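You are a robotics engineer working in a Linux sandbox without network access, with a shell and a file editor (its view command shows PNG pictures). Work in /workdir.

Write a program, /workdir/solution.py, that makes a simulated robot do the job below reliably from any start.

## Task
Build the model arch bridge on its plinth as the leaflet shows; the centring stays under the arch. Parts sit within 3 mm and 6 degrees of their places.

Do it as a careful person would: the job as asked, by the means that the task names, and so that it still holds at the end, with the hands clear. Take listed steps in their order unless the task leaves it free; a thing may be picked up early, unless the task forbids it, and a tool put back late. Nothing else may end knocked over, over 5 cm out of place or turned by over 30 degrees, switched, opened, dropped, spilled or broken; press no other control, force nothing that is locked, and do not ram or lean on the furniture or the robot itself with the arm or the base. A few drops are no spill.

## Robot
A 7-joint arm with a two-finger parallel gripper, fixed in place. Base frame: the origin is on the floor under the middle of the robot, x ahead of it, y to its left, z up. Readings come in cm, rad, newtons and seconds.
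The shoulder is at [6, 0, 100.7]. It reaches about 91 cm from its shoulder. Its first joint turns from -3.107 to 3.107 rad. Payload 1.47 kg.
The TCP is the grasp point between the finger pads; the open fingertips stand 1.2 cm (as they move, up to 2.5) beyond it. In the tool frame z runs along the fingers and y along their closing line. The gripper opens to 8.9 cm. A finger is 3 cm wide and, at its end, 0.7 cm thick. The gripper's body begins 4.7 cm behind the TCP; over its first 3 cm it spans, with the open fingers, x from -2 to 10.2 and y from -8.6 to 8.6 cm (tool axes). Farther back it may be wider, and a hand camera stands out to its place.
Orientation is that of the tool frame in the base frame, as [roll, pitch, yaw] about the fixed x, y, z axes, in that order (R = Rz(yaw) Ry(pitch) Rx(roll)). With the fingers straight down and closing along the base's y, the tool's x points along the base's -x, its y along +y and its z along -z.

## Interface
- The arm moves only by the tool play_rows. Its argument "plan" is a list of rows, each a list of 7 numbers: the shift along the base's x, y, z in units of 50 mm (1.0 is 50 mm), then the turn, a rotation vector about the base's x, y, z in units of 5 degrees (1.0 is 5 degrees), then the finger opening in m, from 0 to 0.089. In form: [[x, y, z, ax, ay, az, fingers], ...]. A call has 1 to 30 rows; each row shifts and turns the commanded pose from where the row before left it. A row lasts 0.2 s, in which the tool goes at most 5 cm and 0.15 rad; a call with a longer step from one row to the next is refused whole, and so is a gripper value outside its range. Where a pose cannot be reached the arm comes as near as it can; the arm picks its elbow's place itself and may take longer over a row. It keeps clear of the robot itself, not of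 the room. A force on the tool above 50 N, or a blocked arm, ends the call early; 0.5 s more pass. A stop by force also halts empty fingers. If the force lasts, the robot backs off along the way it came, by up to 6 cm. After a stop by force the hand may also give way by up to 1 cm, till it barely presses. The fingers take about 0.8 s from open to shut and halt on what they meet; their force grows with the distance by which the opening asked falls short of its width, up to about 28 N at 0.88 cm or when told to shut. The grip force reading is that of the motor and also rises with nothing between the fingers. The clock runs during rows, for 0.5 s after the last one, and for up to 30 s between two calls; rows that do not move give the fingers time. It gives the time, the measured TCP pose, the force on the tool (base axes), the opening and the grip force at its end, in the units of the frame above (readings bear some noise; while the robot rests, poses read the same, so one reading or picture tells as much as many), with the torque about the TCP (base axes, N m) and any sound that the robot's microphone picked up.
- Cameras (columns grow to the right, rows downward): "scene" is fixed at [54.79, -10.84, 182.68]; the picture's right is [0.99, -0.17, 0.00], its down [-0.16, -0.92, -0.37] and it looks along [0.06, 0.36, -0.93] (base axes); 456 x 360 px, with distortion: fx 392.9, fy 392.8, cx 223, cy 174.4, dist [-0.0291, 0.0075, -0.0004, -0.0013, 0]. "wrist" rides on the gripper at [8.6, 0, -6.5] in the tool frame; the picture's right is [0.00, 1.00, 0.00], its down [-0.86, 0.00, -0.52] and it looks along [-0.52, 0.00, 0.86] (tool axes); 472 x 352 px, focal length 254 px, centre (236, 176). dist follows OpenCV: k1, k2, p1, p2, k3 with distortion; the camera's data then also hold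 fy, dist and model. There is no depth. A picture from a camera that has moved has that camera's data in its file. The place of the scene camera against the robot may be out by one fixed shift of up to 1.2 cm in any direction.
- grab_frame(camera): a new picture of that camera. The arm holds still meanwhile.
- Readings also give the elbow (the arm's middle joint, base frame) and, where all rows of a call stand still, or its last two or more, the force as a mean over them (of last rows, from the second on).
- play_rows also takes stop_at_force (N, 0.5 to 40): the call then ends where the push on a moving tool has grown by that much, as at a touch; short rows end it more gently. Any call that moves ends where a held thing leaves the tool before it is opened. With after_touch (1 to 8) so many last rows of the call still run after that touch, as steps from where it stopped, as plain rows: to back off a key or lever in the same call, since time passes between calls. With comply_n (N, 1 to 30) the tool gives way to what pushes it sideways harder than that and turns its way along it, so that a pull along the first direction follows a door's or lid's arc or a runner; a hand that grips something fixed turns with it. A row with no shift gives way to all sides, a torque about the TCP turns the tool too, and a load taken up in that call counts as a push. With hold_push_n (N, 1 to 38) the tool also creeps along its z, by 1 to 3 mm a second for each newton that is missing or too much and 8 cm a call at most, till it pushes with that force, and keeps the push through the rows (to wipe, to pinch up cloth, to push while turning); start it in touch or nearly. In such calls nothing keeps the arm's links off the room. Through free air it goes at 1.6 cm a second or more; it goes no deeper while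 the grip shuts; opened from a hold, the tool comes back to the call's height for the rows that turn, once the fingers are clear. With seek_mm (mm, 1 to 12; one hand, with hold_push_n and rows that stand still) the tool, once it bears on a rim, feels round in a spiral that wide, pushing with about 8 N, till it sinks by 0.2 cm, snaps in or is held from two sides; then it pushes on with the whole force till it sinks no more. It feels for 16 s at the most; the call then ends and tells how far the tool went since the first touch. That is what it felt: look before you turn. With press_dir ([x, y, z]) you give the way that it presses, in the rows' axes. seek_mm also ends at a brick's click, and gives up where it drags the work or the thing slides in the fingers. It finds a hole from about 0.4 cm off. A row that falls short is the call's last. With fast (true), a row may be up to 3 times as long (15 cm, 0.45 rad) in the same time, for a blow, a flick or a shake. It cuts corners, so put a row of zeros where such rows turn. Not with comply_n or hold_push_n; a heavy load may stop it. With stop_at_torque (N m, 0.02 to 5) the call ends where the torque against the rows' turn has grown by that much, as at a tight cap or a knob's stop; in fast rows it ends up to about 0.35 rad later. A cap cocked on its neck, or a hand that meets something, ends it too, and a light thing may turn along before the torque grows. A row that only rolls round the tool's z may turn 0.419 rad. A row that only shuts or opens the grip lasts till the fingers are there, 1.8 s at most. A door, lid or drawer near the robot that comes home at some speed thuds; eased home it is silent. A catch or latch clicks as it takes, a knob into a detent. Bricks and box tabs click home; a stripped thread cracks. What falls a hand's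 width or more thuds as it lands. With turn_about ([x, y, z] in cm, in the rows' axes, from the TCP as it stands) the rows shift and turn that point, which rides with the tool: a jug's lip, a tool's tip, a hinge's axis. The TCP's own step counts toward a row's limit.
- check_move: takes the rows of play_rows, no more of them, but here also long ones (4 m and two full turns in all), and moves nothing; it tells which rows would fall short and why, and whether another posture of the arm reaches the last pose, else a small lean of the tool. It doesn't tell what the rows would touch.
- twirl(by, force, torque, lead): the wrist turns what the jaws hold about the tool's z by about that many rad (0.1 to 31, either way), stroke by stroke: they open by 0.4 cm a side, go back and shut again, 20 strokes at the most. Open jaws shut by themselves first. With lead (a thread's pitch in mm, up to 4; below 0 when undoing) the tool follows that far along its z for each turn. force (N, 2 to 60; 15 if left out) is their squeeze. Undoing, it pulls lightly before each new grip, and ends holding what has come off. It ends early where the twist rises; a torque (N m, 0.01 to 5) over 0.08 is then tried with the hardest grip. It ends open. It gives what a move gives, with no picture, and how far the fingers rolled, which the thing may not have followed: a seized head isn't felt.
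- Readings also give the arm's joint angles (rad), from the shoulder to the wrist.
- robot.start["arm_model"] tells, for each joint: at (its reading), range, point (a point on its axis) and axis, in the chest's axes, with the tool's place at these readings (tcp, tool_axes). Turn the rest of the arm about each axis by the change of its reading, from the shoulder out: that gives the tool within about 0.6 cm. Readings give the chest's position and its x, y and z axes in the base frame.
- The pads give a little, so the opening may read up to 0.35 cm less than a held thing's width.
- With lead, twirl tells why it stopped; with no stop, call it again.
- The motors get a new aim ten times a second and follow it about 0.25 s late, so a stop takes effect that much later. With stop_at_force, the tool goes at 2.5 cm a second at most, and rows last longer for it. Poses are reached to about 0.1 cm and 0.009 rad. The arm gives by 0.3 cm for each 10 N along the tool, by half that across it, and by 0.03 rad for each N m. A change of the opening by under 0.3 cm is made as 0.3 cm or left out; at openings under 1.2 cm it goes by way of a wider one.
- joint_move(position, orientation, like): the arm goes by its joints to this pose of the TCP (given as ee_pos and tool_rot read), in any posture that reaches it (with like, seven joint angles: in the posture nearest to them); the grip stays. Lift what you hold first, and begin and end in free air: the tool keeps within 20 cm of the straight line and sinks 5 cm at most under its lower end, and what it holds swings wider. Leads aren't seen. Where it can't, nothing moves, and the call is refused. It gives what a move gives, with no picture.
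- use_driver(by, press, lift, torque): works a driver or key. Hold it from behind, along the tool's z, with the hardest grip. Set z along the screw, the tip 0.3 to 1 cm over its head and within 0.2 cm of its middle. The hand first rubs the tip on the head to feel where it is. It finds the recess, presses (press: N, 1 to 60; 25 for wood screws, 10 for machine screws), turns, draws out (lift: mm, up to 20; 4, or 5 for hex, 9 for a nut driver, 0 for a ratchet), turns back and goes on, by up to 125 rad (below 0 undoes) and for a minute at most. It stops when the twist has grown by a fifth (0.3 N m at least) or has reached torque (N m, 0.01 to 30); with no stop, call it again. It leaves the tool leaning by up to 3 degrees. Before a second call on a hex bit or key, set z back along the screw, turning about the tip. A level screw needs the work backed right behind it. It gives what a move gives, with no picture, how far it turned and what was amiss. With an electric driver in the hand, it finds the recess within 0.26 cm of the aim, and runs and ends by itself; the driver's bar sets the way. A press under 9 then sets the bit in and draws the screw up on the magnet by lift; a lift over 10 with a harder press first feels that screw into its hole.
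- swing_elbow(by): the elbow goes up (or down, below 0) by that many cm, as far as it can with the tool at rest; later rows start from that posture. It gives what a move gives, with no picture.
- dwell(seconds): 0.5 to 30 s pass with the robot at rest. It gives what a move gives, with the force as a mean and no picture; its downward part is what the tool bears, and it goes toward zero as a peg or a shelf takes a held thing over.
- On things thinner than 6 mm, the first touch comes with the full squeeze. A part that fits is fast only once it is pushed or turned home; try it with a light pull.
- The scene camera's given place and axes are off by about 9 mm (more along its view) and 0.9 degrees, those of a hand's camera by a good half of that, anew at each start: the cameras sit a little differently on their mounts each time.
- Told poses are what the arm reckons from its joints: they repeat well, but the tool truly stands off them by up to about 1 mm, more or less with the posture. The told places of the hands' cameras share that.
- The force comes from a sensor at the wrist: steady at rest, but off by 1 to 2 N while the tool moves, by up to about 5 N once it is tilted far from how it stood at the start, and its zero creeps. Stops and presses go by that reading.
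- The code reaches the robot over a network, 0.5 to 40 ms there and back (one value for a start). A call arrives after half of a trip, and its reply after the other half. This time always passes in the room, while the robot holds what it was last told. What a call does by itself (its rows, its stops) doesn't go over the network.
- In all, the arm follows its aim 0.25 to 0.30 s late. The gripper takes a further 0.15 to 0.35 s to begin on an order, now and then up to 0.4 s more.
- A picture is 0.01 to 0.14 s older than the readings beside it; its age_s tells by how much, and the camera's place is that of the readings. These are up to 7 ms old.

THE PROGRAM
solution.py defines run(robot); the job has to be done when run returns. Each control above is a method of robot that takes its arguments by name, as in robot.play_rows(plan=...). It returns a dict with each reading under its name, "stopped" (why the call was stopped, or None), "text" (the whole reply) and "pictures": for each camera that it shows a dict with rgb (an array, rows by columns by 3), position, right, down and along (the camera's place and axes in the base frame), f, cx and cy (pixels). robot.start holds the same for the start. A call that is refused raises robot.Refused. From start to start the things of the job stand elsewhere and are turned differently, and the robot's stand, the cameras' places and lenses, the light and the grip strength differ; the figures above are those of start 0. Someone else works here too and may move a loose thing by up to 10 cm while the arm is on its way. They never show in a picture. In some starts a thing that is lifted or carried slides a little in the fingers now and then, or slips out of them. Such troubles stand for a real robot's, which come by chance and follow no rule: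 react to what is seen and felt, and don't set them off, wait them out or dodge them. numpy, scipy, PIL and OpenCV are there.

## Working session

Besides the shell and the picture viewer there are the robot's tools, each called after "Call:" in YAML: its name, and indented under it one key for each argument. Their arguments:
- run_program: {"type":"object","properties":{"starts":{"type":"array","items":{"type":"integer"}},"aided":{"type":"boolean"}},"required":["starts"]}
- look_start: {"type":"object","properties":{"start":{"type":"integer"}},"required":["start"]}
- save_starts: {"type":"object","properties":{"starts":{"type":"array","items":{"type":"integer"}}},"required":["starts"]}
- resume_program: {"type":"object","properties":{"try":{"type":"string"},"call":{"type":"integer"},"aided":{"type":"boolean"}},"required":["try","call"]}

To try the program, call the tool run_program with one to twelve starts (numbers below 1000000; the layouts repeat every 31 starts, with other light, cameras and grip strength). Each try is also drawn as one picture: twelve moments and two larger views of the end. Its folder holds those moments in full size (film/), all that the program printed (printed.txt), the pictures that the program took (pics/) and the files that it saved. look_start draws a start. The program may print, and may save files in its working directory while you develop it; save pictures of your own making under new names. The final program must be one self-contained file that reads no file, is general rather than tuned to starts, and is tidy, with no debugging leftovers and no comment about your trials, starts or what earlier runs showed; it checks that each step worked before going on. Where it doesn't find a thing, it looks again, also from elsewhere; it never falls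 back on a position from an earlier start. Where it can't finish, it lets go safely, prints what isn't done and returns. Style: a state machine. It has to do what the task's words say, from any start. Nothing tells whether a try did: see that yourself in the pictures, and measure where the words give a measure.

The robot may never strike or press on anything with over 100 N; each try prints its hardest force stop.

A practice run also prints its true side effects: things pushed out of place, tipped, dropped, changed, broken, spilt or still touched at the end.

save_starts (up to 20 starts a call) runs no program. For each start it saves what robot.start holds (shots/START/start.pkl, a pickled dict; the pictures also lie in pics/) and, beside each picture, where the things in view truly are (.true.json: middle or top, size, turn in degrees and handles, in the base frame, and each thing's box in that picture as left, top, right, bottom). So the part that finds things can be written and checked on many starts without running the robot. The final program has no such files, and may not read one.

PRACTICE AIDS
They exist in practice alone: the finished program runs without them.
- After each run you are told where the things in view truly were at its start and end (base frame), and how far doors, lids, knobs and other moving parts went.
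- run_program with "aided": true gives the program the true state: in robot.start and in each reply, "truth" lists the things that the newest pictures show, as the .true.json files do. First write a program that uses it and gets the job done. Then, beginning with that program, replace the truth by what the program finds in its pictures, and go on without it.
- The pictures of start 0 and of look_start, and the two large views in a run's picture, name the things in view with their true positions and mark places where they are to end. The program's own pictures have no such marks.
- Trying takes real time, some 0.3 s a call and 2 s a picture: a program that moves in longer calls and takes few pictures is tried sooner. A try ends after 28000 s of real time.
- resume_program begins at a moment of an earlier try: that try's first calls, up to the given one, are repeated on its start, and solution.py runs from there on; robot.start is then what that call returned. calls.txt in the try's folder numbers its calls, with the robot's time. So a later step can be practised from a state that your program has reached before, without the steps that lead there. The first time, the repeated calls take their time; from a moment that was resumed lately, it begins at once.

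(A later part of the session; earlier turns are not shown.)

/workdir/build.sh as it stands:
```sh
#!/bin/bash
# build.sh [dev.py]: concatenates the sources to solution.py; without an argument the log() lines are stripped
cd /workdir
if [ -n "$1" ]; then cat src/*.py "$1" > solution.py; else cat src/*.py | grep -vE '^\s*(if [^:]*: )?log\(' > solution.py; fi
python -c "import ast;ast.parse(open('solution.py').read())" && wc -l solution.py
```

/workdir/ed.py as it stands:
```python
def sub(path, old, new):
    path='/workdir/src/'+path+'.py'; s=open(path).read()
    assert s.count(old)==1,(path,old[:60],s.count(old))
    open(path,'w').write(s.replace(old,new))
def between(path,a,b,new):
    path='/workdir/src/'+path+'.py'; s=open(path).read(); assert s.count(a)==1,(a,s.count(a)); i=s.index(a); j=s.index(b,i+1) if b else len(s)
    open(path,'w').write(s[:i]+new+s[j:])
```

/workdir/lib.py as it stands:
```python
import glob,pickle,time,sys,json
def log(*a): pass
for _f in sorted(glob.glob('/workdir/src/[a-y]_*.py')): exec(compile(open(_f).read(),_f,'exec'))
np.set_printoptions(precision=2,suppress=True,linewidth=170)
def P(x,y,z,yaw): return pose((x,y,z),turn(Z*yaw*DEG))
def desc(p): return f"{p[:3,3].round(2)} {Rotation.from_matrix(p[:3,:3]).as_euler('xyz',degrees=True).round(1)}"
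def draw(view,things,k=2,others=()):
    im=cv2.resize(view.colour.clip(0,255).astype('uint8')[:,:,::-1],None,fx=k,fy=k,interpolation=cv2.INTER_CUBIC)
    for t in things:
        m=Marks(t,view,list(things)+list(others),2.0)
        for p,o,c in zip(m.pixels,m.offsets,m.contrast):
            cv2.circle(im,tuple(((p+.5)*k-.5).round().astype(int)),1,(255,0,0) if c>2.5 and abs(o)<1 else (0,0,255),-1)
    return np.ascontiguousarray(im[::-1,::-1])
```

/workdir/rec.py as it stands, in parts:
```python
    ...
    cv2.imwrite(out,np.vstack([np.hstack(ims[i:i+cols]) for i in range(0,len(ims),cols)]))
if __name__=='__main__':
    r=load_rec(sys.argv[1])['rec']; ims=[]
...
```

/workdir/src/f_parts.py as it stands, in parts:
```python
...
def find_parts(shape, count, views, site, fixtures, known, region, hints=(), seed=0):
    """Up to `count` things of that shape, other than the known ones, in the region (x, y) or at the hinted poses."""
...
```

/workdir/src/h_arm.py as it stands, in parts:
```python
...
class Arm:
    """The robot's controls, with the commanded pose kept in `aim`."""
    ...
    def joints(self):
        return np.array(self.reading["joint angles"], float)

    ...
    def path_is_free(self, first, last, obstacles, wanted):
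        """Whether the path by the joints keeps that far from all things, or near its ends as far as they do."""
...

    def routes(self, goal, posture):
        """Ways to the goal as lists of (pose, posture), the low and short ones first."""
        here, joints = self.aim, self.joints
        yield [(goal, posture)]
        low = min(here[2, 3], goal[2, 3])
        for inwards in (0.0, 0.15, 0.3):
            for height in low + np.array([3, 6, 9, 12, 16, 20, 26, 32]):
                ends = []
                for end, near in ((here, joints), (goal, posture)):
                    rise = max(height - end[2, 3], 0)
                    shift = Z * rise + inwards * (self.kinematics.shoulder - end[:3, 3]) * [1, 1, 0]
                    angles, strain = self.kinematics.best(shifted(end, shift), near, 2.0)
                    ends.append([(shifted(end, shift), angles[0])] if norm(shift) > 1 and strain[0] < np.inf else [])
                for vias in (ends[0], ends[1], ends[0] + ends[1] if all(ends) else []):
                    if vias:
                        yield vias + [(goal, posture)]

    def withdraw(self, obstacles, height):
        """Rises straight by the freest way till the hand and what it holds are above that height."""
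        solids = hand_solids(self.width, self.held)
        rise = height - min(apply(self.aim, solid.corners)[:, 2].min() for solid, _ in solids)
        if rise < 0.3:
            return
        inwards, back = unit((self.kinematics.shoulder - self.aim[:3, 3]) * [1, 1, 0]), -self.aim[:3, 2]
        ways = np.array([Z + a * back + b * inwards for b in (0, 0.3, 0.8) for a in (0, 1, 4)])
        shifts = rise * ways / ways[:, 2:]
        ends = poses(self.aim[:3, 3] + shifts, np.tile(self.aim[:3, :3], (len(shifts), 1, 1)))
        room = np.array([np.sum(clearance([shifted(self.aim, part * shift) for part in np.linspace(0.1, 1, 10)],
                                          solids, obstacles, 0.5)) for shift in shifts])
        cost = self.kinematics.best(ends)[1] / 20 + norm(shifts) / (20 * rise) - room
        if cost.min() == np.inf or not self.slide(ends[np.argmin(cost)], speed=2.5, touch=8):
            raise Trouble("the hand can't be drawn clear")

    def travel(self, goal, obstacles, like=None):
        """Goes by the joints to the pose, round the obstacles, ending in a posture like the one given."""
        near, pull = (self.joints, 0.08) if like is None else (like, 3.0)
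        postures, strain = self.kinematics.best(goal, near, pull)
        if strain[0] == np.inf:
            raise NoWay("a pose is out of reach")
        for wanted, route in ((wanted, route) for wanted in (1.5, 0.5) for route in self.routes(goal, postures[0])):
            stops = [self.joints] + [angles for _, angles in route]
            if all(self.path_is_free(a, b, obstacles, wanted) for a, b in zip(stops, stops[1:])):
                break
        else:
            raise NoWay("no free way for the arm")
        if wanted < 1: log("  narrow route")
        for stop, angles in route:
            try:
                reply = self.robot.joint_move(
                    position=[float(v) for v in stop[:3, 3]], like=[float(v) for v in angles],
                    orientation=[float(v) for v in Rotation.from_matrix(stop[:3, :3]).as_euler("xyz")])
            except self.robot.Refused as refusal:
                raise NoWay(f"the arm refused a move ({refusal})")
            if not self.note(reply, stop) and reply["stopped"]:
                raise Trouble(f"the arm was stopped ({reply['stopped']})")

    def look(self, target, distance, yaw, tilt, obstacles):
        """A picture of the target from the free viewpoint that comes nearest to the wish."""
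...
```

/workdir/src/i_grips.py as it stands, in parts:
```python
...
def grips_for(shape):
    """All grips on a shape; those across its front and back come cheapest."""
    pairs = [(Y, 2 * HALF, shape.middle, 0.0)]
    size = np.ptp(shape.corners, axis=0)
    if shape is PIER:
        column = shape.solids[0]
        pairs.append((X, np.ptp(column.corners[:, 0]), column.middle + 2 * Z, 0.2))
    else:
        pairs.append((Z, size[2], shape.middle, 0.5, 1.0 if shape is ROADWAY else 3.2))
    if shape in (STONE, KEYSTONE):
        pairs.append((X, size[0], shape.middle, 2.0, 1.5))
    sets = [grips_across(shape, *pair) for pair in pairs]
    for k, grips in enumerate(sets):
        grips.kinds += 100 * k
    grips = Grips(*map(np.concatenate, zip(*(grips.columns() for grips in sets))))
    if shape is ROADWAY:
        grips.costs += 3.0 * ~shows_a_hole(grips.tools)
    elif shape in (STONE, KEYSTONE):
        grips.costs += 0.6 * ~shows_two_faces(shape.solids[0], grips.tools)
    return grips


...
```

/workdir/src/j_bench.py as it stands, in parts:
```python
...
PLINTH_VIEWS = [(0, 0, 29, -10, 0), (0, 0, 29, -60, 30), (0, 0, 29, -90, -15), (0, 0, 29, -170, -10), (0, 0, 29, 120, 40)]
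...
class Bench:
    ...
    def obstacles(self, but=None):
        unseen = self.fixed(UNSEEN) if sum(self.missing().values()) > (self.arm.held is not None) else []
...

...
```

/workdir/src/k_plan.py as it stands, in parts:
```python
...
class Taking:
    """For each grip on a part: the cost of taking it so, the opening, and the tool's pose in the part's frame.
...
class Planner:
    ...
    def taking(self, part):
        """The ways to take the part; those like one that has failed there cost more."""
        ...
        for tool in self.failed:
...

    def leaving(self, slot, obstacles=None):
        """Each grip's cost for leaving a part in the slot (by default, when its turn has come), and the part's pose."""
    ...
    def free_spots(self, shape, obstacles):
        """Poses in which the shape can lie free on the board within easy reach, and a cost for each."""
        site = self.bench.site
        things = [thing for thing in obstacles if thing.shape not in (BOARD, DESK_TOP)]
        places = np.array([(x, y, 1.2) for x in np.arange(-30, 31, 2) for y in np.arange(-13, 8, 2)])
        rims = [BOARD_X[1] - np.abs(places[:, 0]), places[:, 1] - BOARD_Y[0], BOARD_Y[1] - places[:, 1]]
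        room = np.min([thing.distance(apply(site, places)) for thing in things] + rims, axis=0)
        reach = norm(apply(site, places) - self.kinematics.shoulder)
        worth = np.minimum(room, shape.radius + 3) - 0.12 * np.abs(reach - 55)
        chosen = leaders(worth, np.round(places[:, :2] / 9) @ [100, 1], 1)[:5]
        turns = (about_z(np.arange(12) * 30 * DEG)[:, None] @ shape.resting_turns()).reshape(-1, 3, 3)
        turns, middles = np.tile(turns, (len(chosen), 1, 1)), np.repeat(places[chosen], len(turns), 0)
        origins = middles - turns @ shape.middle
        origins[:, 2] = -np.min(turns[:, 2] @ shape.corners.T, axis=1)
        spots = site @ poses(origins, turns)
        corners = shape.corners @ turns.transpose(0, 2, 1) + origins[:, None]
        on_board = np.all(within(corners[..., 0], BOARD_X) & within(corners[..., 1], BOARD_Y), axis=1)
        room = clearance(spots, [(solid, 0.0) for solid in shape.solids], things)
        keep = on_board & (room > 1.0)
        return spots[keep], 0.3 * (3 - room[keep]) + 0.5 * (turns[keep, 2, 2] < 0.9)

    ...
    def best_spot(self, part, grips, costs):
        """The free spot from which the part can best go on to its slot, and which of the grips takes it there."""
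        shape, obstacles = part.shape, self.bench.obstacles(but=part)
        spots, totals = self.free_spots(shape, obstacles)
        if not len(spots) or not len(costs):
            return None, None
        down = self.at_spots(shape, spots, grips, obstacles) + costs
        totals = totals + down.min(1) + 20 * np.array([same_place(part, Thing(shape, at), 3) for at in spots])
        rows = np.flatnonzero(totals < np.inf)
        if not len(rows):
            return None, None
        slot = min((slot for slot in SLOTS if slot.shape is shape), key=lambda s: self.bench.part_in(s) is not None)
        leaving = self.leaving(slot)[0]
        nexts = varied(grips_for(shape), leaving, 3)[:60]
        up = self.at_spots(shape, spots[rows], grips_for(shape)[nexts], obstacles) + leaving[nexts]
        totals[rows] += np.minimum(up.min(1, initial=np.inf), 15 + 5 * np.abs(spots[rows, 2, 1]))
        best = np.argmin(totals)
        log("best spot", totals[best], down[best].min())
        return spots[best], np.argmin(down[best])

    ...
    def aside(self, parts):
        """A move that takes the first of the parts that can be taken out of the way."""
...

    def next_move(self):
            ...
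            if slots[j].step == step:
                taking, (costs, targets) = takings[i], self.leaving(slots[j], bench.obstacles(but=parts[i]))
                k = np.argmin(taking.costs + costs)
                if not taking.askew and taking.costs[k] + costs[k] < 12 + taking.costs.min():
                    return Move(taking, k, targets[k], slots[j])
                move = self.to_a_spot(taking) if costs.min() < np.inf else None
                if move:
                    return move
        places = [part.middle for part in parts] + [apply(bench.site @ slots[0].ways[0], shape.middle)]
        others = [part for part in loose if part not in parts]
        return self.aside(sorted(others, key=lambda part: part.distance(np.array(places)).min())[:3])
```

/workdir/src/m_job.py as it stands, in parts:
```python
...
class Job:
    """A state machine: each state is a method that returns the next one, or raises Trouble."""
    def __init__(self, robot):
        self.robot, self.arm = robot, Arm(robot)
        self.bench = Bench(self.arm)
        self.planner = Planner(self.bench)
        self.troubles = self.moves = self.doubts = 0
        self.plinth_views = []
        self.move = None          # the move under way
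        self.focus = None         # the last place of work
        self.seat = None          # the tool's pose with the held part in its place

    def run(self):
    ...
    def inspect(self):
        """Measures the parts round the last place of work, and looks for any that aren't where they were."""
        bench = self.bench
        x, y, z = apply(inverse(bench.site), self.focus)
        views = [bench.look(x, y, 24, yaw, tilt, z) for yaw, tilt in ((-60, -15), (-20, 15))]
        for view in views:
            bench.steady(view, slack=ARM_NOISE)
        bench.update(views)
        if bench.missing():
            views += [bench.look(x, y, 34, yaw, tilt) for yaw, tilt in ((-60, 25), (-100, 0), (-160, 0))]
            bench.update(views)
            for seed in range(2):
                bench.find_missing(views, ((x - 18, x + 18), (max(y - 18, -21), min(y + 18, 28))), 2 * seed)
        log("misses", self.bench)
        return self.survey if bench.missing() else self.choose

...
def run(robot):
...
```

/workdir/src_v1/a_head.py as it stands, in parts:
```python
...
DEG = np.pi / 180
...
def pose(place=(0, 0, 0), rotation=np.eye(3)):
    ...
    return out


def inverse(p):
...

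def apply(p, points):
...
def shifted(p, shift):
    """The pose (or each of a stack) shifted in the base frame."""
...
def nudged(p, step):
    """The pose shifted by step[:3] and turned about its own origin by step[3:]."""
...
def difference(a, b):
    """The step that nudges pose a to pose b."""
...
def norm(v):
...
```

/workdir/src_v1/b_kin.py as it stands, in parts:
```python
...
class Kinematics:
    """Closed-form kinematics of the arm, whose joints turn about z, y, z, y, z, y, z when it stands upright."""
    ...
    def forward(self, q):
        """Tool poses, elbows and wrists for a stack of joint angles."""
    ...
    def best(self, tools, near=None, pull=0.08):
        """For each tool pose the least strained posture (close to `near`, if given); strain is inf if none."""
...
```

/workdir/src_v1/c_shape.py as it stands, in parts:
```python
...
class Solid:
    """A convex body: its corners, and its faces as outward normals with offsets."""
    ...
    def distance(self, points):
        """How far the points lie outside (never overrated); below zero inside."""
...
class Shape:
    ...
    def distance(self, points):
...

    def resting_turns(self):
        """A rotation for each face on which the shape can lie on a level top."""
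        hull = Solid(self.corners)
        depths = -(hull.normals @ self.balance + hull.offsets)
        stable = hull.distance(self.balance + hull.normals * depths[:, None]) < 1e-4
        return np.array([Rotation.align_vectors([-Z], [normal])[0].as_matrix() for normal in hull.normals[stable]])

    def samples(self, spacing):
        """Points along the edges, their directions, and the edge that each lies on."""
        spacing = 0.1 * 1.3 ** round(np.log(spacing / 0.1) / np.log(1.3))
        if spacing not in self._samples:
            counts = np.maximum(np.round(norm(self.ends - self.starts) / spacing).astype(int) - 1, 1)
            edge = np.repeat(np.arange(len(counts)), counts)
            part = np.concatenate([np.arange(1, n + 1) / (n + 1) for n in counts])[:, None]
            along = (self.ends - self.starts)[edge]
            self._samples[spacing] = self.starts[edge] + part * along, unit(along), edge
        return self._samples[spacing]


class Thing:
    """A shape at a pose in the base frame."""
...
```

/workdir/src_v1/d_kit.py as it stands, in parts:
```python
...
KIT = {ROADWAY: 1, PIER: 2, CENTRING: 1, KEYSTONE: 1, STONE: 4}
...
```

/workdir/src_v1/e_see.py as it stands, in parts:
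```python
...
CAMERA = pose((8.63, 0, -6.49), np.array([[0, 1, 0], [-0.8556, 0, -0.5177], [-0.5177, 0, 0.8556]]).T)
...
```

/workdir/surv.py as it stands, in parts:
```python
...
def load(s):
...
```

```bash
cd /workdir; cat > t_fake.py <<'EOF'
# t_fake.py <layout files or survey starts...> : runs the state machine on a kinematic fake with perfect perception
import lib,os
from lib import *
NAMES={s.name:s for s in KIT}
VERB='-v' in sys.argv
def layouts():
    return {int(f.split('/')[-1][:-4]):f for f in glob.glob('/workdir/lay/*.pkl')}
class Fake:
    class Refused(Exception): pass
    def __init__(s,start):
        s.start=dict(start,pictures={'scene':None}); s.kin=Kinematics(start); s.q=np.array(start['joint angles']); s.w=8.9; s.t=0; s.n=0
        s.p=s.kin.forward(s.q)[0][0]; s.jump=0
    def rep(s,stopped=None):
        s.n+=1
        return dict(stopped=stopped,time_s=s.t,ee_pos=s.p[:3,3].copy(),tool_rot=Rotation.from_matrix(s.p[:3,:3]).as_euler('xyz'),ft_force=[0,0,0],moment=[0,0,0],grip_width=s.w,grip_force=0,**{'joint angles':s.q.copy()})
    def dwell(s,seconds): s.t+=seconds; return s.rep()
    def grab_frame(s,camera):
        c=s.p@CAMERA
        return dict(pictures={camera:dict(rgb=np.zeros((352,472,3),np.uint8),position=c[:3,3],right=c[:3,0],down=c[:3,1],along=c[:3,2],f=254,cx=236,cy=176)})
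    def joint_move(s,position,orientation,like):
        s.p=pose(position,Rotation.from_euler('xyz',orientation).as_matrix()); s.t+=np.abs(np.array(like)-s.q).max()/.8+1; s.q=np.array(like); return s.rep()
    def play_rows(s,plan,stop_at_force=None):
        j=s.job
        for r in plan:
            p=nudged(s.p,np.r_[np.array(r[:3])*5,np.array(r[3:6])*5*DEG]); s.t+=.2
            if j.arm.held and stop_at_force and r[2]<0 and j.seat is not None and norm((p-j.seat)[:2,3])<.5 and p[2,3]<j.seat[2,3]: s.p=j.seat.copy(); return s.rep('touch')
            q,st=s.kin.best(p,s.q,3.0)
            if st[0]==np.inf: print('   FAKE unreachable row'); return s.rep('unreachable')
            if np.abs(q[0]-s.q).max()>1: print('   FAKE posture jump',s.q,q[0])
            s.p,s.q=p,q[0]
            s.w=r[6]*100
            if j.move and s.w<j.move.grip.widths[0]-.5: s.w=j.move.grip.widths[0]
        return s.rep()
def trial(d):
    f=Fake(d['start']); job=f.job=Job(f); b=job.bench; out=[]
    def find_site(p,side): b.site=d['site']; return [b.look(*w) for w in PLINTH_VIEWS]
    def find_missing(*a):
        if not b.parts: b.parts=[Thing(NAMES[n],a) for n,a in d['parts']]
    def measure_held(view,turning=None):
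        if turning is not None: job.arm.held.at=turning
    b.find_site,b.find_missing,b.measure_held=find_site,find_missing,measure_held
    b.update=b.steady=lambda *a,**k:None; b.refit=lambda part,*a,**k:(part,1.0)
    def log(*a):
        if a[0]=='MOVE':
            m=a[1]; c=lambda at:apply(inverse(b.site)@at,m.part.shape.middle).round(0).astype(int).tolist()
            tl=lambda t:int(np.arccos(-t[2,2])/DEG)
            out.append(f"{m.part.shape.name[-5:]}{c(m.part.at)}>{m.slot.name if m.slot else str(c(m.target))+str((inverse(b.site)@m.target)[2,:3].round(1))} k{m.grip.kinds[0]} t{tl(m.part.at@m.tool)}/{tl(m.target@m.grip.tools[0])}{' ASKEW%d'%(norm(difference(m.tool,m.grip.tools[0])[3:])/DEG) if m.askew else ''}")
            if VERB: print('  ',out[-1],flush=True)
        elif a[0] in('  narrow route',): out.append('narrow')
        elif VERB and a[0] in('table','best spot'): print('  ',*a)
    lib.log=log; job.run()
    print('   moves',job.moves-1,'troubles',job.troubles,'time %.0f'%f.t,'|',' ; '.join(o for o in out if '>[' in o or o=='narrow'))
if __name__=='__main__':
    L=layouts()
    for s in [int(a) for a in sys.argv[1:] if a[0]!='-'] or sorted(L):
        print('layout',s,flush=True); t=time.time(); trial(pickle.load(open(L[s],'rb'))); print('   cpu %.0f'%(time.time()-t),flush=True)
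EOF
mkdir -p lay; cat > mklay.py <<'EOF'
# stores each layout's perceived starting state in lay/
from lib import *
import os
for f in sorted(glob.glob('runs/*/rec.pkl')):
    s=int(f.split('start')[1].split('/')[0])%31
    if os.path.exists(f'lay/{s}.pkl'): continue
    r=pickle.load(open(f,'rb')); x=next((x for x in r['rec'] if len(x['parts'])==9),None)
    if x: pickle.dump(dict(start=r['start'],site=x['site'],parts=x['parts']),open(f'lay/{s}.pkl','wb')); print(s)
if len(sys.argv)>1:
    import surv
    for s in map(int,sys.argv[1:]):
        views,tags,pl,T,d=surv.load(s); known=[]; site=pl.at
        fx=[surv.Thing(x,site) for x in (surv.BOARD,surv.DESK_TOP,surv.PLINTH,surv.LEAFLET)]
        for shape in surv.KIT: known+=surv.find_parts(shape,surv.KIT[shape],views,site,fx,known,((-46,46),(-21,26)))
        print(s,len(known))
        if len(known)==9: pickle.dump(dict(start=d['start'],site=site,parts=[(k.shape.name,k.at) for k in known]),open(f'lay/{s%31}.pkl','wb'))
EOF
export OMP_NUM_THREADS=1; (python mklay.py 0 1 33 34 36 & python mklay.py 37 38 39 40 41 43 44; wait) 2>&1 | tail -20; python t_fake.py 21 -v
```

```text
21
4
0 9
1 9
33 9
34 8
36 9
11
21
4
37 9
38 9
39 9
40 9
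41 9
43 9
44 9
layout 21
   table ['left pier', 'right pier'] [[0.32636889456937723, 0.32704068378839724], [0.09038263652538012, 0.0923950367992013]]
   pier[-27, 5, 5]>left pier k18 t0/0
   table ['right pier'] [[0.32704068378839724]]
   pier[33, 6, 5]>right pier k55 t10/10
   table ['centring'] [[0.004641434215099263]]
   tring[-24, -4, 3]>centring k54 t0/0
   table ['left lower stone', 'right lower stone', 'left upper stone', 'right upper stone'] [[2.845832456075925, 2.84354390983429, 100.90909736398494, 100.90425848098744], [2.7570035349362243, 2.754714988694589, 100.95569227792562, 100.95048823273646], [3.0174683763992243, 3.0151798301575896, 101.0931150072451, 101.09260634918958], [2.7898413140514187, 2.7875527678097822, 100.92142547748215, 100.91701224961574]]
   stone[-29, -13, 1]>right lower stone k57 t29/18
   table ['left lower stone', 'left upper stone', 'right upper stone'] [[2.845832456075925, 100.90909736398494, 100.90425848098744], [2.763552631911561, 100.92278411826426, 100.91837089039784], [2.7898413140514187, 100.92142547748215, 100.91701224961574]]
   stone[-22, -14, 1]>left lower stone k15 t30/17
   table ['left upper stone', 'right upper stone'] [[0.9090973639849355, 0.9042584809874309], [0.9214254774821455, 0.9170122496157376]]
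   stone[31, -5, 1]>right upper stone k54 t0/24
   table ['left upper stone'] [[0.9214254774821455]]
   stone[20, -15, 1]>left upper stone k54 t0/23
   table ['keystone'] [[0.9397305989451191]]
   stone[22, -6, 2]>keystone k54 t0/0
   table ['roadway'] [[3.3024802499033417]]
   adway[0, -13, 1]>roadway k54 t0/0
The bridge stands.
   moves 9 troubles 0 time 369 | 
   cpu 62
```

```bash
cd /workdir
export OMP_NUM_THREADS=1; (python t_fake.py 0 6 1 > v/fake1.txt 2>&1 & python t_fake.py 5 9 2 13 > v/fake2.txt 2>&1; wait); cat v/fake1.txt v/fake2.txt | cut -c1-400
```

```text
Still running in the background as job /tmp/bash_jobs.1000/527c7b7b28a3 (pid 2977).
```

```bash
cd /workdir; cat v/fake1.txt v/fake2.txt | cut -c1-400; ps aux | grep t_fake | head
```

```text
layout 0
The bridge stands.
   moves 10 troubles 0 time 405 | pier[37, 7, 5]>[-24, 5, 5][ 0. -0.  1.] k25 t53/69 ASKEW10
   cpu 84
layout 6
layout 5
   FAKE posture jump [-0.01 -0.    0.23  2.09 -0.01  1.07  0.99] [-1.3   0.01  1.53  2.1  -0.02  1.05  1.  ]
The bridge stands.
   moves 9 troubles 0 time 361 | 
   cpu 71
layout 9
The bridge stands.
   moves 9 troubles 0 time 360 | 
   cpu 60
layout 2
put_aside: no free way for the arm
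The bridge stands.
   moves 10 troubles 1 time 406 | stone[37, 0, 1]>[-28, -5, 2][-1.  -0.   0.2] k124 t59/32
   cpu 61
layout 13
The bridge stands.
   moves 9 troubles 0 time 363 | 
   cpu 59
agent     3003  0.0  0.0   4320  2680 ?        S    09:35   0:00 grep t_fake
```

```bash
cd /workdir; kill 2981; export OMP_NUM_THREADS=1; (timeout 150 python t_fake.py 6 -v > v/fake1.txt 2>&1 & timeout 150 python t_fake.py 2 -v > v/fake2.txt 2>&1; wait); cat v/fake1.txt v/fake2.txt | cut -c1-200; python - <<'EOF'
from lib import *
for s in (6,2,0):
    d=pickle.load(open(f'lay/{s}.pkl','rb')); print(s,desc(d['site']))
    for n,a in d['parts']: print('  ',n,desc(inverse(d['site'])@a))
EOF
```

```text
layout 6
   table ['left pier', 'right pier'] [[0.08268782051032239, 0.08861884227418235], [30.0, 30.0]]
   pier[-23, 4, 5]>left pier k54 t0/0
   table ['right pier'] [[30]]
   best spot 3.3648684471374626 0.5259849440708466
   stone[18, -10, 1]>[22, -11, 1][ 0. -0.  1.] k54 t0/0
   table ['right pier'] [[30]]
   best spot 8.107907187806532 4.658147106178099
   adway[0, -13, 1]>[24, 1, 14][-1. -0.  0.] k17 t10/79
   table ['right pier'] [[30]]
   best spot 4.770237861126686 1.3320144024914953
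   adway[24, 1, 14]>[10, -11, 14][-1. -0.  0.] k49 t39/40
   table ['right pier'] [[30]]
   best spot 4.766839956771207 1.314088086276351
   adway[10, -11, 14]>[-24, 5, 14][-1. -0.  0.] k49 t40/39
   table ['right pier'] [[30]]
   best spot 3.3760478311219275 0.5460275154316301
   stone[22, -11, 1]>[10, -11, 1][0. 0. 1.] k54 t0/0
   table ['right pier'] [[30]]
   best spot 3.3783926545129845 0.5466370387242155
   stone[10, -11, 1]>[4, -11, 1][-0. -0.  1.] k54 t0/0
   table ['right pier'] [[30]]
   best spot 3.376657354414513 0.5466370387242155
   stone[4, -11, 1]>[10, -11, 1][0. 0. 1.] k54 t0/0
   table ['right pier'] [[30]]
   best spot 3.3783926545129845 0.5466370387242155
   stone[10, -11, 1]>[4, -11, 1][-0. -0.  1.] k54 t0/0
layout 2
   table ['left pier', 'right pier'] [[0.7081473605936741, 8.3580891142994], [0.09938370400936093, 0.09907695056145652]]
   pier[-28, 11, 5]>right pier k54 t0/0
   table ['left pier'] [[0.7081473605936741]]
   pier[28, 9, 5]>left pier k21 t30/29
   table ['centring'] [[0.00273942614171552]]
   tring[-26, -2, 3]>centring k18 t0/0
   table ['left lower stone', 'right lower stone', 'left upper stone', 'right upper stone'] [[2.781955869008952, 2.8232989147525784, 100.90269504345709, 100.94656543640426], [10.485079461764705, 10.48
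   stone[-29, -12, 1]>left lower stone k15 t30/17
   table ['right lower stone', 'left upper stone', 'right upper stone'] [[2.8232989147525784, 100.90269504345709, 100.94656543640426], [10.485079461764705, 110.48507946176471, 110.48507946176471], [2.
   best spot 5.688460746242483 4.00017682752472
   stone[37, 0, 1]>[-28, -5, 2][-1.  -0.   0.2] k124 t59/32
put_aside: no free way for the arm
   table ['right lower stone', 'left upper stone', 'right upper stone'] [[2.8232989147525784, 100.90269504345709, 100.94656543640426], [2.8458222420401196, 100.90388186422518, 100.94775225717234], [1.
   stone[-28, -5, 2]>right lower stone k46 t1/31
   table ['left upper stone', 'right upper stone'] [[0.902695043457086, 0.9465654364042517], [0.9038818642251808, 0.947752257172344]]
   stone[20, -13, 1]>left upper stone k18 t0/23
   table ['right upper stone'] [[0.947752257172344]]
   stone[-21, -12, 1]>right upper stone k54 t1/24
   table ['keystone'] [[0.9428256603129797]]
   stone[27, -11, 2]>keystone k54 t0/0
   table ['roadway'] [[3.079484189952727]]
   adway[0, -13, 1]>roadway k54 t0/0
The bridge stands.
   moves 10 troubles 1 time 406 | stone[37, 0, 1]>[-28, -5, 2][-1.  -0.   0.2] k124 t59/32
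   cpu 92
6 [57.65 21.61 81.51] [ -0.1   0.1 -45.1]
   roadway [ -0.02 -13.05  -0.  ] [   0.6    0.2 -179. ]
   pier [-22.52   4.28   0.03] [ -0.1  -0.2 120.7]
   pier [27.38 14.6   0.88] [ 89.6   0.6 167.4]
   centring [-26.32  -4.55  -0.04] [ -0.    0.3 169.3]
   keystone [35.59  0.73  0.06] [ -1.2 -77.2 167.5]
   arch stone [ 34.51 -10.63  -0.17] [ 20.4 -19.6 129.9]
   arch stone [-20.16 -15.47  -0.02] [-0.5  0.5 -4.8]
   arch stone [ 18.09 -10.04   0.06] [-0.2  0.2 52.2]
   arch stone [-28.44 -16.17  -0.06] [   0.2   -0.1 -110.7]
2 [61.15 25.13 81.54] [ -0.1   0.  -44.7]
   roadway [  0.   -13.04  -0.  ] [   0.2   -0.  -179.1]
   pier [27.75  9.06  0.08] [  -0.     0.3 -124.3]
   pier [-28.51  10.87   0.05] [  -0.3    0.  -125.7]
   centring [-26.19  -1.87   0.07] [ 0.2  0.2 -6.4]
   keystone [ 27.01 -11.06  -0.03] [-0.1  0.2 63.5]
   arch stone [ 20.5  -12.64  -0.01] [ 0.  -0.2  3. ]
   arch stone [35.65 -0.13  0.76] [89.9 -0.1 99.2]
   arch stone [-28.99 -12.4   -0.  ] [-0.4 -0.3 -6.2]
   arch stone [-21.   -11.66   0.06] [-1.2  0.3 23.4]
0 [64.71 28.62 81.54] [ -0.1   0.  -44.8]
   roadway [ -0.01 -13.05  -0.  ] [-0.8 -0.1  0.9]
   pier [-27.47   5.55   0.05] [ -0.1  -0.1 179.8]
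   pier [35.04  7.18 -0.27] [  -4.   -16.9 -167. ]
   centring [-26.68  -4.17   0.03] [ -0.1  -0.1 -10.6]
   keystone [30.62 -2.89  0.  ] [ 0.5 -0.4 -2. ]
   arch stone [-28.11 -16.08  -0.03] [ -0.1  -0.7 -97. ]
   arch stone [-20.49 -12.48   0.01] [  0.6   0.1 176.9]
   arch stone [ 19.87 -15.84  -0.02] [  0.   -0.3 -66. ]
   arch stone [22.6  -6.7   0.04] [ -0.4   0.5 170.7]
```

```bash
cd /workdir; python - <<'EOF'
from ed import *
sub('i_grips','''        pairs.append((X, np.ptp(column.corners[:, 0]), column.middle + 2 * Z, 0.2))
''','''        pairs += [(X, np.ptp(column.corners[:, 0]), column.middle + 2 * Z, 0.2), (X, size[0], 1.4 * Z, 1.0)]
''')
between('c_shape','    def resting_turns(','    def samples(','''    def resting_turns(self, tipping=0.0):
        """A rotation for each face on which the shape lies firm, even on a top that slopes by `tipping`."""
        hull, turns = Solid(self.corners), []
        around = np.arange(8) * 45 * DEG
        downs = np.c_[np.tan(tipping) * np.cos(around), np.tan(tipping) * np.sin(around), -np.ones(8)]
        for normal, offset in zip(hull.normals, hull.offsets):
            rotation = Rotation.align_vectors([-Z], [normal])[0].as_matrix()
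            if hull.distance(self.balance - (normal @ self.balance + offset) * downs @ rotation).max() < 1e-4:
                turns.append(rotation)
        return np.array(turns)

''')
sub('k_plan','shape.resting_turns()).reshape','shape.resting_turns(18 * DEG)).reshape')
between('k_plan','        places = [part.middle for part in parts] +',None,'''        return self.aside(self.hindering(parts, [slot for slot in slots if slot.step == step], loose))

    def hindering(self, parts, slots, loose):
        """The loose parts that keep the hand from the parts or from their slots, the nearest first."""
        bench, found = self.bench, []
        others = [part for part in loose if part not in parts]
        fixed = [thing for thing in bench.obstacles() if thing not in loose]
        places = [part.middle for part in parts if self.taking(part).costs.min() == np.inf
                  and Taking(self.kinematics, part, fixed).costs.min() < np.inf]
        places += [apply(bench.site @ slot.ways[0], slot.shape.middle) for slot in slots
                   if self.leaving(slot, fixed + others)[0].min() == np.inf]
        return sorted(others, key=lambda part: part.distance(np.array(places)).min())[:3] if places else []
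''')
sub('k_plan','bench, found = self.bench, []','bench = self.bench')
EOF
cat > t_x.py <<'EOF'
import t_fake,lib
from lib import *
for sh in KIT: print(sh.name,sh.resting_turns()[:,2].round(1).tolist(),'|',sh.resting_turns(18*DEG)[:,2].round(1).tolist())
old=Arm.travel
def travel(self,goal,obs,like=None):
    try: old(self,goal,obs,like)
    except NoWay:
        post=self.kinematics.best(goal,like,3.0)[0][0] if like is not None else self.kinematics.best(goal,self.joints)[0][0]
        print('NOWAY',self.joints,post,desc(self.aim),desc(goal))
        for route in list(self.routes(goal,post))[:40:3]:
            stops=[self.joints]+[a for _,a in route]
            print([(self.path_is_free(a,b,[],.5),[t.shape.name for t in obs if not self.path_is_free(a,b,[t],.5)][:3]) for a,b in zip(stops,stops[1:])])
        raise SystemExit
Arm.travel=travel
t_fake.trial(pickle.load(open(f'lay/{sys.argv[1]}.pkl','rb')))
EOF
export OMP_NUM_THREADS=1; (timeout 150 python t_fake.py 6 -v > v/fake1.txt 2>&1 & timeout 150 python t_x.py 2 > v/fake2.txt 2>&1; wait); cat v/fake1.txt v/fake2.txt | grep -v table | cut -c1-300
```

```text
layout 6
   pier[-23, 4, 5]>left pier k54 t0/0
   best spot 28.146415737592864 7.646436575735553
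   pier[29, 20, 1]>[24, -1, 2][-0.  1.  0.] k240 t50/49 ASKEW9
   best spot 3.688293272805471 3.5871604892110516
   pier[24, -1, 2]>[24, -1, 5][-0. -0.  1.] k146 t10/79
   pier[24, -1, 5]>right pier k18 t0/0
   tring[-26, -5, 3]>centring k18 t0/0
   stone[18, -10, 1]>right lower stone k15 t29/18
   best spot 6.953487838782428 4.134736155027573
   stone[35, -11, 1]>[-24, 5, 1][ 0. -0.  1.] k251 t21/29
   stone[-20, -15, 1]>left lower stone k15 t29/17
   stone[-24, 5, 1]>right upper stone k54 t0/24
   stone[-28, -16, 1]>left upper stone k54 t0/23
   best spot 6.324082901900807 2.618266371492246
   stone[37, 0, 0]>[-26, -5, 2][1.  0.  0.2] k65 t32/32
   stone[-26, -5, 2]>keystone k56 t57/20
   adway[0, -13, 1]>roadway k18 t0/0
The bridge stands.
   moves 13 troubles 0 time 489 | pier[29, 20, 1]>[24, -1, 2][-0.  1.  0.] k240 t50/49 ASKEW9 ; pier[24, -1, 2]>[24, -1, 5][-0. -0.  1.] k146 t10/79 ; stone[35, -11, 1]>[-24, 5, 1][ 0. -0.  1.] k251 t21/29 ; stone[37, 0, 0]>[-26, -5, 2][1.  0.  0.2] k65 t32/32
   cpu 107
roadway [[1.0, 0.0, 0.0], [0.0, 1.0, 0.0], [0.0, 0.0, 1.0], [-0.0, 0.0, -1.0], [-0.0, -1.0, 0.0], [-1.0, 0.0, 0.0]] | [[0.0, 0.0, 1.0], [-0.0, 0.0, -1.0]]
pier [[0.9, 0.0, -0.4], [0.0, 1.0, 0.0], [0.0, 0.0, 1.0], [-0.0, -1.0, 0.0], [-0.4, 0.0, -0.9], [-1.0, 0.0, 0.0]] | [[0.9, 0.0, -0.4], [0.0, 1.0, 0.0], [0.0, 0.0, 1.0], [-0.0, -1.0, 0.0], [-1.0, 0.0, 0.0]]
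centring [[0.0, 1.0, 0.0], [0.0, 0.0, 1.0], [-0.0, 0.0, -1.0], [-0.0, -1.0, 0.0]] | [[0.0, 1.0, 0.0], [0.0, 0.0, 1.0], [-0.0, 0.0, -1.0], [-0.0, -1.0, 0.0]]
keystone [[1.0, 0.0, 0.2], [0.0, 1.0, 0.0], [0.0, 0.0, 1.0], [-0.0, 0.0, -1.0], [-0.0, -1.0, 0.0], [-1.0, 0.0, 0.2]] | [[1.0, 0.0, 0.2], [0.0, 1.0, 0.0], [0.0, 0.0, 1.0], [-0.0, 0.0, -1.0], [-0.0, -1.0, 0.0], [-1.0, 0.0, 0.2]]
arch stone [[1.0, 0.0, 0.2], [0.0, 1.0, 0.0], [0.0, 0.0, 1.0], [-0.0, 0.0, -1.0], [-0.0, -1.0, 0.0], [-1.0, 0.0, 0.2]] | [[1.0, 0.0, 0.2], [0.0, 1.0, 0.0], [0.0, 0.0, 1.0], [-0.0, 0.0, -1.0], [-0.0, -1.0, 0.0], [-1.0, 0.0, 0.2]]
NOWAY [-0.39  1.21  0.4   0.79  0.78  0.94 -1.67] [ 1.08  0.71 -0.01  1.26 -0.29  1.65 -0.13] [86.11 -2.8  87.49] [179.8 -59.9  54.6] [37.81 43.53 88.71] [166.3  29.4  68.5]
[(False, ['board', 'desk', 'plinth'])]
[(True, []), (False, ['board', 'desk', 'plinth']), (True, [])]
[(True, []), (False, ['board', 'desk', 'plinth']), (True, [])]
[(True, []), (False, ['board', 'desk', 'plinth']), (True, [])]
[(True, []), (False, ['board', 'desk', 'plinth']), (True, [])]
[(True, []), (False, ['board', 'desk', 'plinth']), (True, [])]
[(True, []), (False, ['board', 'desk', 'plinth']), (True, [])]
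[(True, []), (False, ['board', 'desk', 'plinth']), (True, [])]
[(True, []), (False, ['board', 'desk', 'plinth']), (True, [])]
[(True, []), (False, ['board', 'desk', 'plinth']), (True, [])]
[(True, []), (False, ['board', 'desk', 'plinth']), (True, [])]
[(True, []), (False, ['board', 'desk', 'plinth']), (True, [])]
[(True, []), (False, ['board', 'desk', 'plinth']), (True, [])]
[(False, ['board', 'desk', 'plinth']), (True, [])]
```

```bash
cd /workdir; python - <<'EOF'
from ed import *
between('h_arm','    def routes(','    def withdraw(','''    def routes(self, goal, posture):
        """Ways to the goal as lists of (pose, posture), the low and short ones first."""
        start, end = (self.aim, self.joints), (goal, posture)

        def stop_at(at, near):
            angles, strain = self.kinematics.best(at, near, 2.0)
            return [(at, angles[0])] if strain[0] < np.inf else []

        def over(stop, height, inwards):
            shift = Z * max(height - stop[0][2, 3], 0) + inwards * (self.kinematics.shoulder - stop[0][:3, 3]) * (X + Y)
            return stop_at(shifted(stop[0], shift), stop[1]) if norm(shift) > 1 else []

        def halfway(first, last):
            angles, ends = (first[1] + last[1]) / 2, np.array([first[0][:3, 3], last[0][:3, 3]])
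            at = pose(ends.mean(0), self.kinematics.forward(angles)[0][0, :3, :3])
            return stop_at(at, angles) if norm(at - self.kinematics.forward(angles)[0][0])[:3].max() > 4 else []

        yield [end]
        for inwards in (0.0, 0.15, 0.3):
            for height in min(self.aim[2, 3], goal[2, 3]) + np.array([3, 6, 9, 12, 16, 20, 26, 32]):
                up, down = over(start, height, inwards), over(end, height, inwards)
                middle = halfway((up or [start])[0], (down or [end])[0])
                for stops in [up, down, middle and up + middle + down, up and down and up + down]:
                    if stops:
                        yield stops + [end]

''')
sub('h_arm','''            at = pose(ends.mean(0), self.kinematics.forward(angles)[0][0, :3, :3])
            return stop_at(at, angles) if norm(at - self.kinematics.forward(angles)[0][0])[:3].max() > 4 else []
''','''            swung = self.kinematics.forward(angles)[0][0]
            return stop_at(pose(ends.mean(0), swung[:3, :3]), angles) if norm(ends.mean(0) - swung[:3, 3]) > 4 else []
''')
sub('k_plan','''        totals = totals + down.min(1) + 20 *''','''        totals = totals + down.min(1) + norm(spots[:, :3, 3] - part.middle) / 80
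        totals += 20 *''')
EOF
export OMP_NUM_THREADS=1; (timeout 250 python t_fake.py 2 1 7 > v/fake1.txt 2>&1 & timeout 250 python t_fake.py 8 10 12  > v/fake2.txt 2>&1; wait); cat v/fake1.txt v/fake2.txt | grep -v table | cut -c1-300; ./build.sh dev.py
```

```text
layout 2
The bridge stands.
   moves 10 troubles 0 time 417 | stone[37, 0, 1]>[-22, 5, 2][-1.   0.   0.2] k124 t59/31
   cpu 76
layout 1
The bridge stands.
   moves 9 troubles 0 time 403 | 
   cpu 53
layout 7
The bridge stands.
   moves 9 troubles 0 time 374 | 
   cpu 58
layout 8
The bridge stands.
   moves 9 troubles 0 time 386 | 
   cpu 63
layout 10
The bridge stands.
   moves 9 troubles 0 time 354 | 
   cpu 56
layout 12
The bridge stands.
   moves 9 troubles 0 time 369 | 
   cpu 53
1909 solution.py
```

Call:
run_program:
  starts: [21,11,4,0,6,2]
  aided: true

```text
start 21: the program ran to its end; ended at 952 s after 575 calls; force stops 0; side effects: none; picture: runs/011_start21/film.png
truly, at the start (base frame, cm): bridge pier middle [35.0, 52.0, 86.8], turned 135.0 degrees; bridge pier middle [78.3, 10.0, 86.8], turned 140.0 degrees; arch centring middle [30.8, 43.5, 84.7], turned -42.0 degrees; arch stone middle [21.2, 40.3, 82.9], turned -51.0 degrees; arch stone middle [25.5, 34.6, 82.9], turned 71.0 degrees; arch stone middle [54.1, 3.9, 82.9], turned 47.0 degrees; arch stone middle [68.6, 2.8, 82.9], turned -38.0 degrees; keystone middle [61.8, 9.5, 83.1], turned 87.0 degrees; roadway middle [41.4, 19.4, 82.4], turned -44.0 degrees
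truly, at the end (base frame, cm): bridge pier middle [43.4, 35.7, 88.0], turned 134.0 degrees; bridge pier middle [57.6, 21.5, 88.0], turned -45.0 degrees; arch centring middle [50.5, 28.6, 85.9], turned 135.0 degrees; arch stone middle [45.9, 33.2, 87.5], turned 135.0 degrees; arch stone middle [55.0, 24.0, 87.5], turned 135.0 degrees; arch stone middle [53.1, 26.1, 89.6], turned 135.0 degrees; arch stone middle [48.0, 31.1, 89.7], turned -45.0 degrees; keystone middle [50.6, 28.6, 90.6], turned 135.0 degrees; roadway middle [50.5, 28.6, 93.4], turned 135.0 degrees; bridge plinth middle [50.5, 28.6, 82.3], turned -45.0 degrees; bridge leaflet middle [66.1, 44.2, 93.3], turned -45.0 degrees; model board middle [48.4, 26.5, 80.7], turned -45.0 degrees; staple strip middle [99.0, 29.7, 80.3], turned 135.0 degrees; booklet middle [96.2, 9.9, 80.3], turned -52.0 degrees; booklet middle [96.2, 9.9, 80.1], turned -41.0 degrees
truly, parts that move: label printer print key slides from 0 (shut) to 3 (open) mm: -0 at the start, -0 to -0 on the way, -0 at the end
lower: the pier doesn't go into its place
Not found: arch stone
Not done: right upper stone

start 11: the program ran to its end; ended at 609 s after 367 calls; force stops 0; side effects: none; picture: runs/011_start11/film.png
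truly, at the start (base frame, cm): bridge pier middle [46.3, 41.8, 86.8], turned -8.0 degrees; bridge pier middle [78.9, 7.9, 86.8], turned 124.0 degrees; arch centring middle [37.8, 36.4, 84.7], turned -42.0 degrees; arch stone middle [28.3, 33.2, 82.9], turned -51.0 degrees; arch stone middle [31.7, 27.5, 82.9], turned -137.0 degrees; arch stone middle [78.4, -2.8, 82.9], turned 149.0 degrees; arch stone middle [72.9, -7.6, 82.9], turned -71.0 degrees; keystone middle [67.1, -3.0, 83.1], turned -112.0 degrees; roadway middle [48.4, 12.4, 82.4], turned -44.0 degrees; lease middle [1.4, 69.3, 80.0], its own corners [[-1.7, 87.2, 80.0], [-16.5, 72.4, 80.0], [4.5, 51.4, 80.0], [19.3, 66.2, 80.0]], 100% lying open; loan card middle [41.0, 62.2, 80.1], turned -135.0 degrees
truly, at the end (base frame, cm): bridge pier middle [50.5, 28.7, 88.0], turned 135.0 degrees; bridge pier middle [64.7, 14.4, 88.0], turned -45.0 degrees; arch centring middle [57.7, 21.6, 85.9], turned 135.0 degrees; arch stone middle [53.2, 26.2, 87.5], turned 135.0 degrees; arch stone middle [62.3, 17.1, 87.5], turned -45.0 degrees; arch stone middle [60.3, 19.2, 89.6], turned 135.0 degrees; arch stone middle [55.2, 24.2, 89.7], turned -45.0 degrees; keystone middle [57.7, 21.6, 90.6], turned 135.0 degrees; roadway middle [57.7, 21.5, 93.4], turned -45.0 degrees; bridge plinth middle [57.6, 21.5, 82.3], turned -45.0 degrees; model board middle [55.5, 19.4, 80.7], turned -45.0 degrees; bridge leaflet middle [73.2, 37.1, 93.3], turned -45.0 degrees
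The bridge stands.

start 4: the program ran to its end; ended at 609 s after 350 calls; force stops 0; side effects: none; picture: runs/011_start4/film.png
truly, at the start (base frame, cm): bridge pier middle [42.1, 52.5, 86.8], turned 119.0 degrees; bridge pier middle [80.3, 14.1, 86.8], turned -98.0 degrees; arch centring middle [32.8, 48.5, 84.7], turned -28.0 degrees; arch stone middle [24.7, 43.8, 82.9], turned -51.0 degrees; arch stone middle [30.8, 37.8, 82.9], turned -48.0 degrees; arch stone middle [59.8, 8.8, 82.9], turned -42.0 degrees; arch stone middle [63.8, 2.0, 82.9], turned 101.0 degrees; keystone middle [65.5, 15.3, 83.1], turned 43.0 degrees; roadway middle [44.9, 23.0, 82.4], turned -44.0 degrees; bridge plinth middle [54.1, 32.2, 82.3], turned -45.0 degrees; model board middle [52.0, 30.1, 80.7], turned -45.0 degrees
truly, at the end (base frame, cm): bridge pier middle [46.9, 39.3, 88.0], turned 135.0 degrees; bridge pier middle [61.2, 25.1, 88.0], turned -45.0 degrees; arch centring middle [54.0, 32.2, 85.9], turned -45.0 degrees; arch stone middle [51.6, 34.7, 89.7], turned 135.0 degrees; arch stone middle [56.6, 29.7, 89.6], turned -45.0 degrees; arch stone middle [58.7, 27.7, 87.5], turned 135.0 degrees; arch stone middle [49.4, 36.7, 87.5], turned 135.0 degrees; keystone middle [54.1, 32.2, 90.6], turned 135.0 degrees; roadway middle [54.0, 32.1, 93.4], turned -45.0 degrees; model board middle [52.0, 30.1, 80.7], turned -45.0 degrees; bridge plinth middle [54.1, 32.2, 82.3], turned -45.0 degrees; bridge leaflet middle [69.6, 47.7, 93.3], turned -45.0 degrees
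The bridge stands.

start 0: the program ran to its end; ended at 816 s after 476 calls; force stops 0; side effects: none; picture: runs/011_start0/film.png
truly, at the start (base frame, cm): bridge pier middle [49.1, 52.0, 86.8], turned 135.0 degrees; bridge pier middle [95.7, 7.9, 86.2], turned 149.0 degrees; arch centring middle [42.9, 44.5, 84.7], turned 125.0 degrees; arch stone middle [33.4, 37.1, 82.9], turned 38.0 degrees; arch stone middle [41.4, 34.3, 82.9], turned -48.0 degrees; arch stone middle [67.7, 3.5, 82.9], turned 69.0 degrees; arch stone middle [76.0, 8.0, 82.9], turned 126.0 degrees; keystone middle [84.4, 5.0, 83.1], turned 133.0 degrees; roadway middle [55.5, 19.4, 82.4], turned -44.0 degrees
truly, at the end (base frame, cm): bridge pier middle [71.8, 21.5, 88.0], turned -45.0 degrees; bridge pier middle [57.7, 35.8, 88.0], turned 135.0 degrees; arch centring middle [64.8, 28.7, 85.9], turned -45.0 degrees; arch stone middle [62.2, 31.1, 89.6], turned 135.0 degrees; arch stone middle [69.3, 24.1, 87.5], turned -45.0 degrees; arch stone middle [60.1, 33.2, 87.5], turned 135.0 degrees; arch stone middle [67.3, 26.2, 89.7], turned -45.0 degrees; keystone middle [64.8, 28.7, 90.6], turned 135.0 degrees; roadway middle [64.8, 28.6, 93.4], turned 135.0 degrees; model board middle [62.6, 26.5, 80.7], turned -45.0 degrees; bridge plinth middle [64.7, 28.6, 82.3], turned -45.0 degrees; bridge leaflet middle [80.2, 44.2, 93.3], turned -45.0 degrees
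truly, parts that move: label printer print key slides from 0 (shut) to 3 (open) mm: -0 at the start, -0 to -0 on the way, -0 at the end
line_up: the arm was stopped (the held thing left the tool; the commanded pose is now the measured one)
The bridge stands.

start 6: the program ran to its end; ended at 1198 s after 673 calls; force stops 0; side effects: none; picture: runs/011_start6/film.png
truly, at the start (base frame, cm): bridge pier middle [44.8, 40.5, 86.8], turned 76.0 degrees; bridge pier middle [91.8, 15.3, 82.2], turned 123.0 degrees; arch centring middle [35.9, 37.0, 84.7], turned 124.0 degrees; arch stone middle [26.2, 30.3, 82.9], turned 24.0 degrees; arch stone middle [32.5, 24.9, 82.9], turned -50.0 degrees; arch stone middle [63.4, 1.7, 82.9], turned 7.0 degrees; arch stone middle [74.9, -10.8, 82.4], turned -95.0 degrees; keystone middle [84.1, -4.4, 81.8], turned -59.0 degrees; roadway middle [48.4, 12.4, 82.4], turned -44.0 degrees; loan card middle [41.0, 62.2, 80.1], turned -135.0 degrees; ink pad middle [34.6, 74.2, 80.8], turned -45.0 degrees
truly, at the end (base frame, cm): bridge pier middle [50.5, 28.8, 88.0], turned 135.0 degrees; bridge pier middle [64.7, 14.5, 88.0], turned -45.0 degrees; arch centring middle [57.6, 21.7, 85.9], turned 135.0 degrees; arch stone middle [53.0, 26.3, 87.5], turned -45.0 degrees; arch stone middle [62.2, 17.2, 87.5], turned -45.0 degrees; arch stone middle [60.1, 19.2, 89.6], turned 135.0 degrees; arch stone middle [55.1, 24.2, 89.7], turned 135.0 degrees; keystone middle [57.6, 21.8, 90.6], turned 135.0 degrees; roadway middle [57.6, 21.8, 93.4], turned -45.0 degrees; bridge plinth middle [57.6, 21.6, 82.3], turned -45.0 degrees; model board middle [55.5, 19.4, 80.7], turned -45.0 degrees; bridge leaflet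 middle [73.6, 37.6, 93.3], turned -45.0 degrees
truly, parts that move: label printer print key slides from 0 (shut) to 3 (open) mm: -0 at the start, -0 to -0 on the way, -0 at the end
approach: a part is no longer where it was
approach: a part is no longer where it was
The bridge stands.

start 2: the program ran to its end; ended at 1136 s after 524 calls; force stops 0; side effects: none; picture: runs/011_start2/film.png
truly, at the start (base frame, cm): bridge pier middle [48.6, 52.8, 86.8], turned -170.0 degrees; bridge pier middle [87.2, 11.9, 86.8], turned -169.0 degrees; arch centring middle [41.2, 42.2, 84.7], turned -51.0 degrees; arch stone middle [31.8, 36.8, 82.9], turned -51.0 degrees; arch stone middle [38.0, 31.7, 82.9], turned -21.0 degrees; arch stone middle [66.8, 1.8, 82.9], turned -42.0 degrees; arch stone middle [87.4, -0.9, 82.2], turned 55.0 degrees; keystone middle [72.5, -1.7, 83.1], turned -161.0 degrees; roadway middle [52.0, 15.9, 82.4], turned -44.0 degrees
truly, at the end (base frame, cm): bridge pier middle [68.2, 18.0, 88.0], turned -45.0 degrees; bridge pier middle [54.1, 32.2, 88.0], turned 135.0 degrees; arch centring middle [61.2, 25.1, 85.9], turned 135.0 degrees; arch stone middle [56.6, 29.7, 87.5], turned 135.0 degrees; arch stone middle [58.7, 27.6, 89.7], turned 135.0 degrees; arch stone middle [63.7, 22.7, 89.6], turned 135.0 degrees; arch stone middle [65.7, 20.5, 87.5], turned -45.0 degrees; keystone middle [61.2, 25.2, 90.6], turned -45.0 degrees; roadway middle [61.2, 25.0, 93.4], turned -45.0 degrees; bridge plinth middle [61.2, 25.1, 82.3], turned -45.0 degrees; model board middle [59.0, 23.0, 80.7], turned -45.0 degrees; bridge leaflet middle [76.7, 40.6, 93.3], turned -45.0 degrees
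truly, parts that move: label printer print key slides from 0 (shut) to 3 (open) mm: -0 at the start, -0 to -0 on the way, -0 at the end
choose: no part can be reached
choose: no part can be reached
choose: no part can be reached
choose: no part can be reached
choose: no part can be reached
choose: no part can be reached
choose: no part can be reached
choose: no part can be reached
choose: no part can be reached
choose: no part can be reached
choose: no part can be reached
choose: no part can be reached
choose: no part can be reached
choose: no part can be reached
choose: no part can be reached
choose: no part can be reached
choose: no part can be reached
choose: no part can be reached
choose: no part can be reached
choose: no part can be reached
choose: no part can be reached
Not done: left lower stone
```

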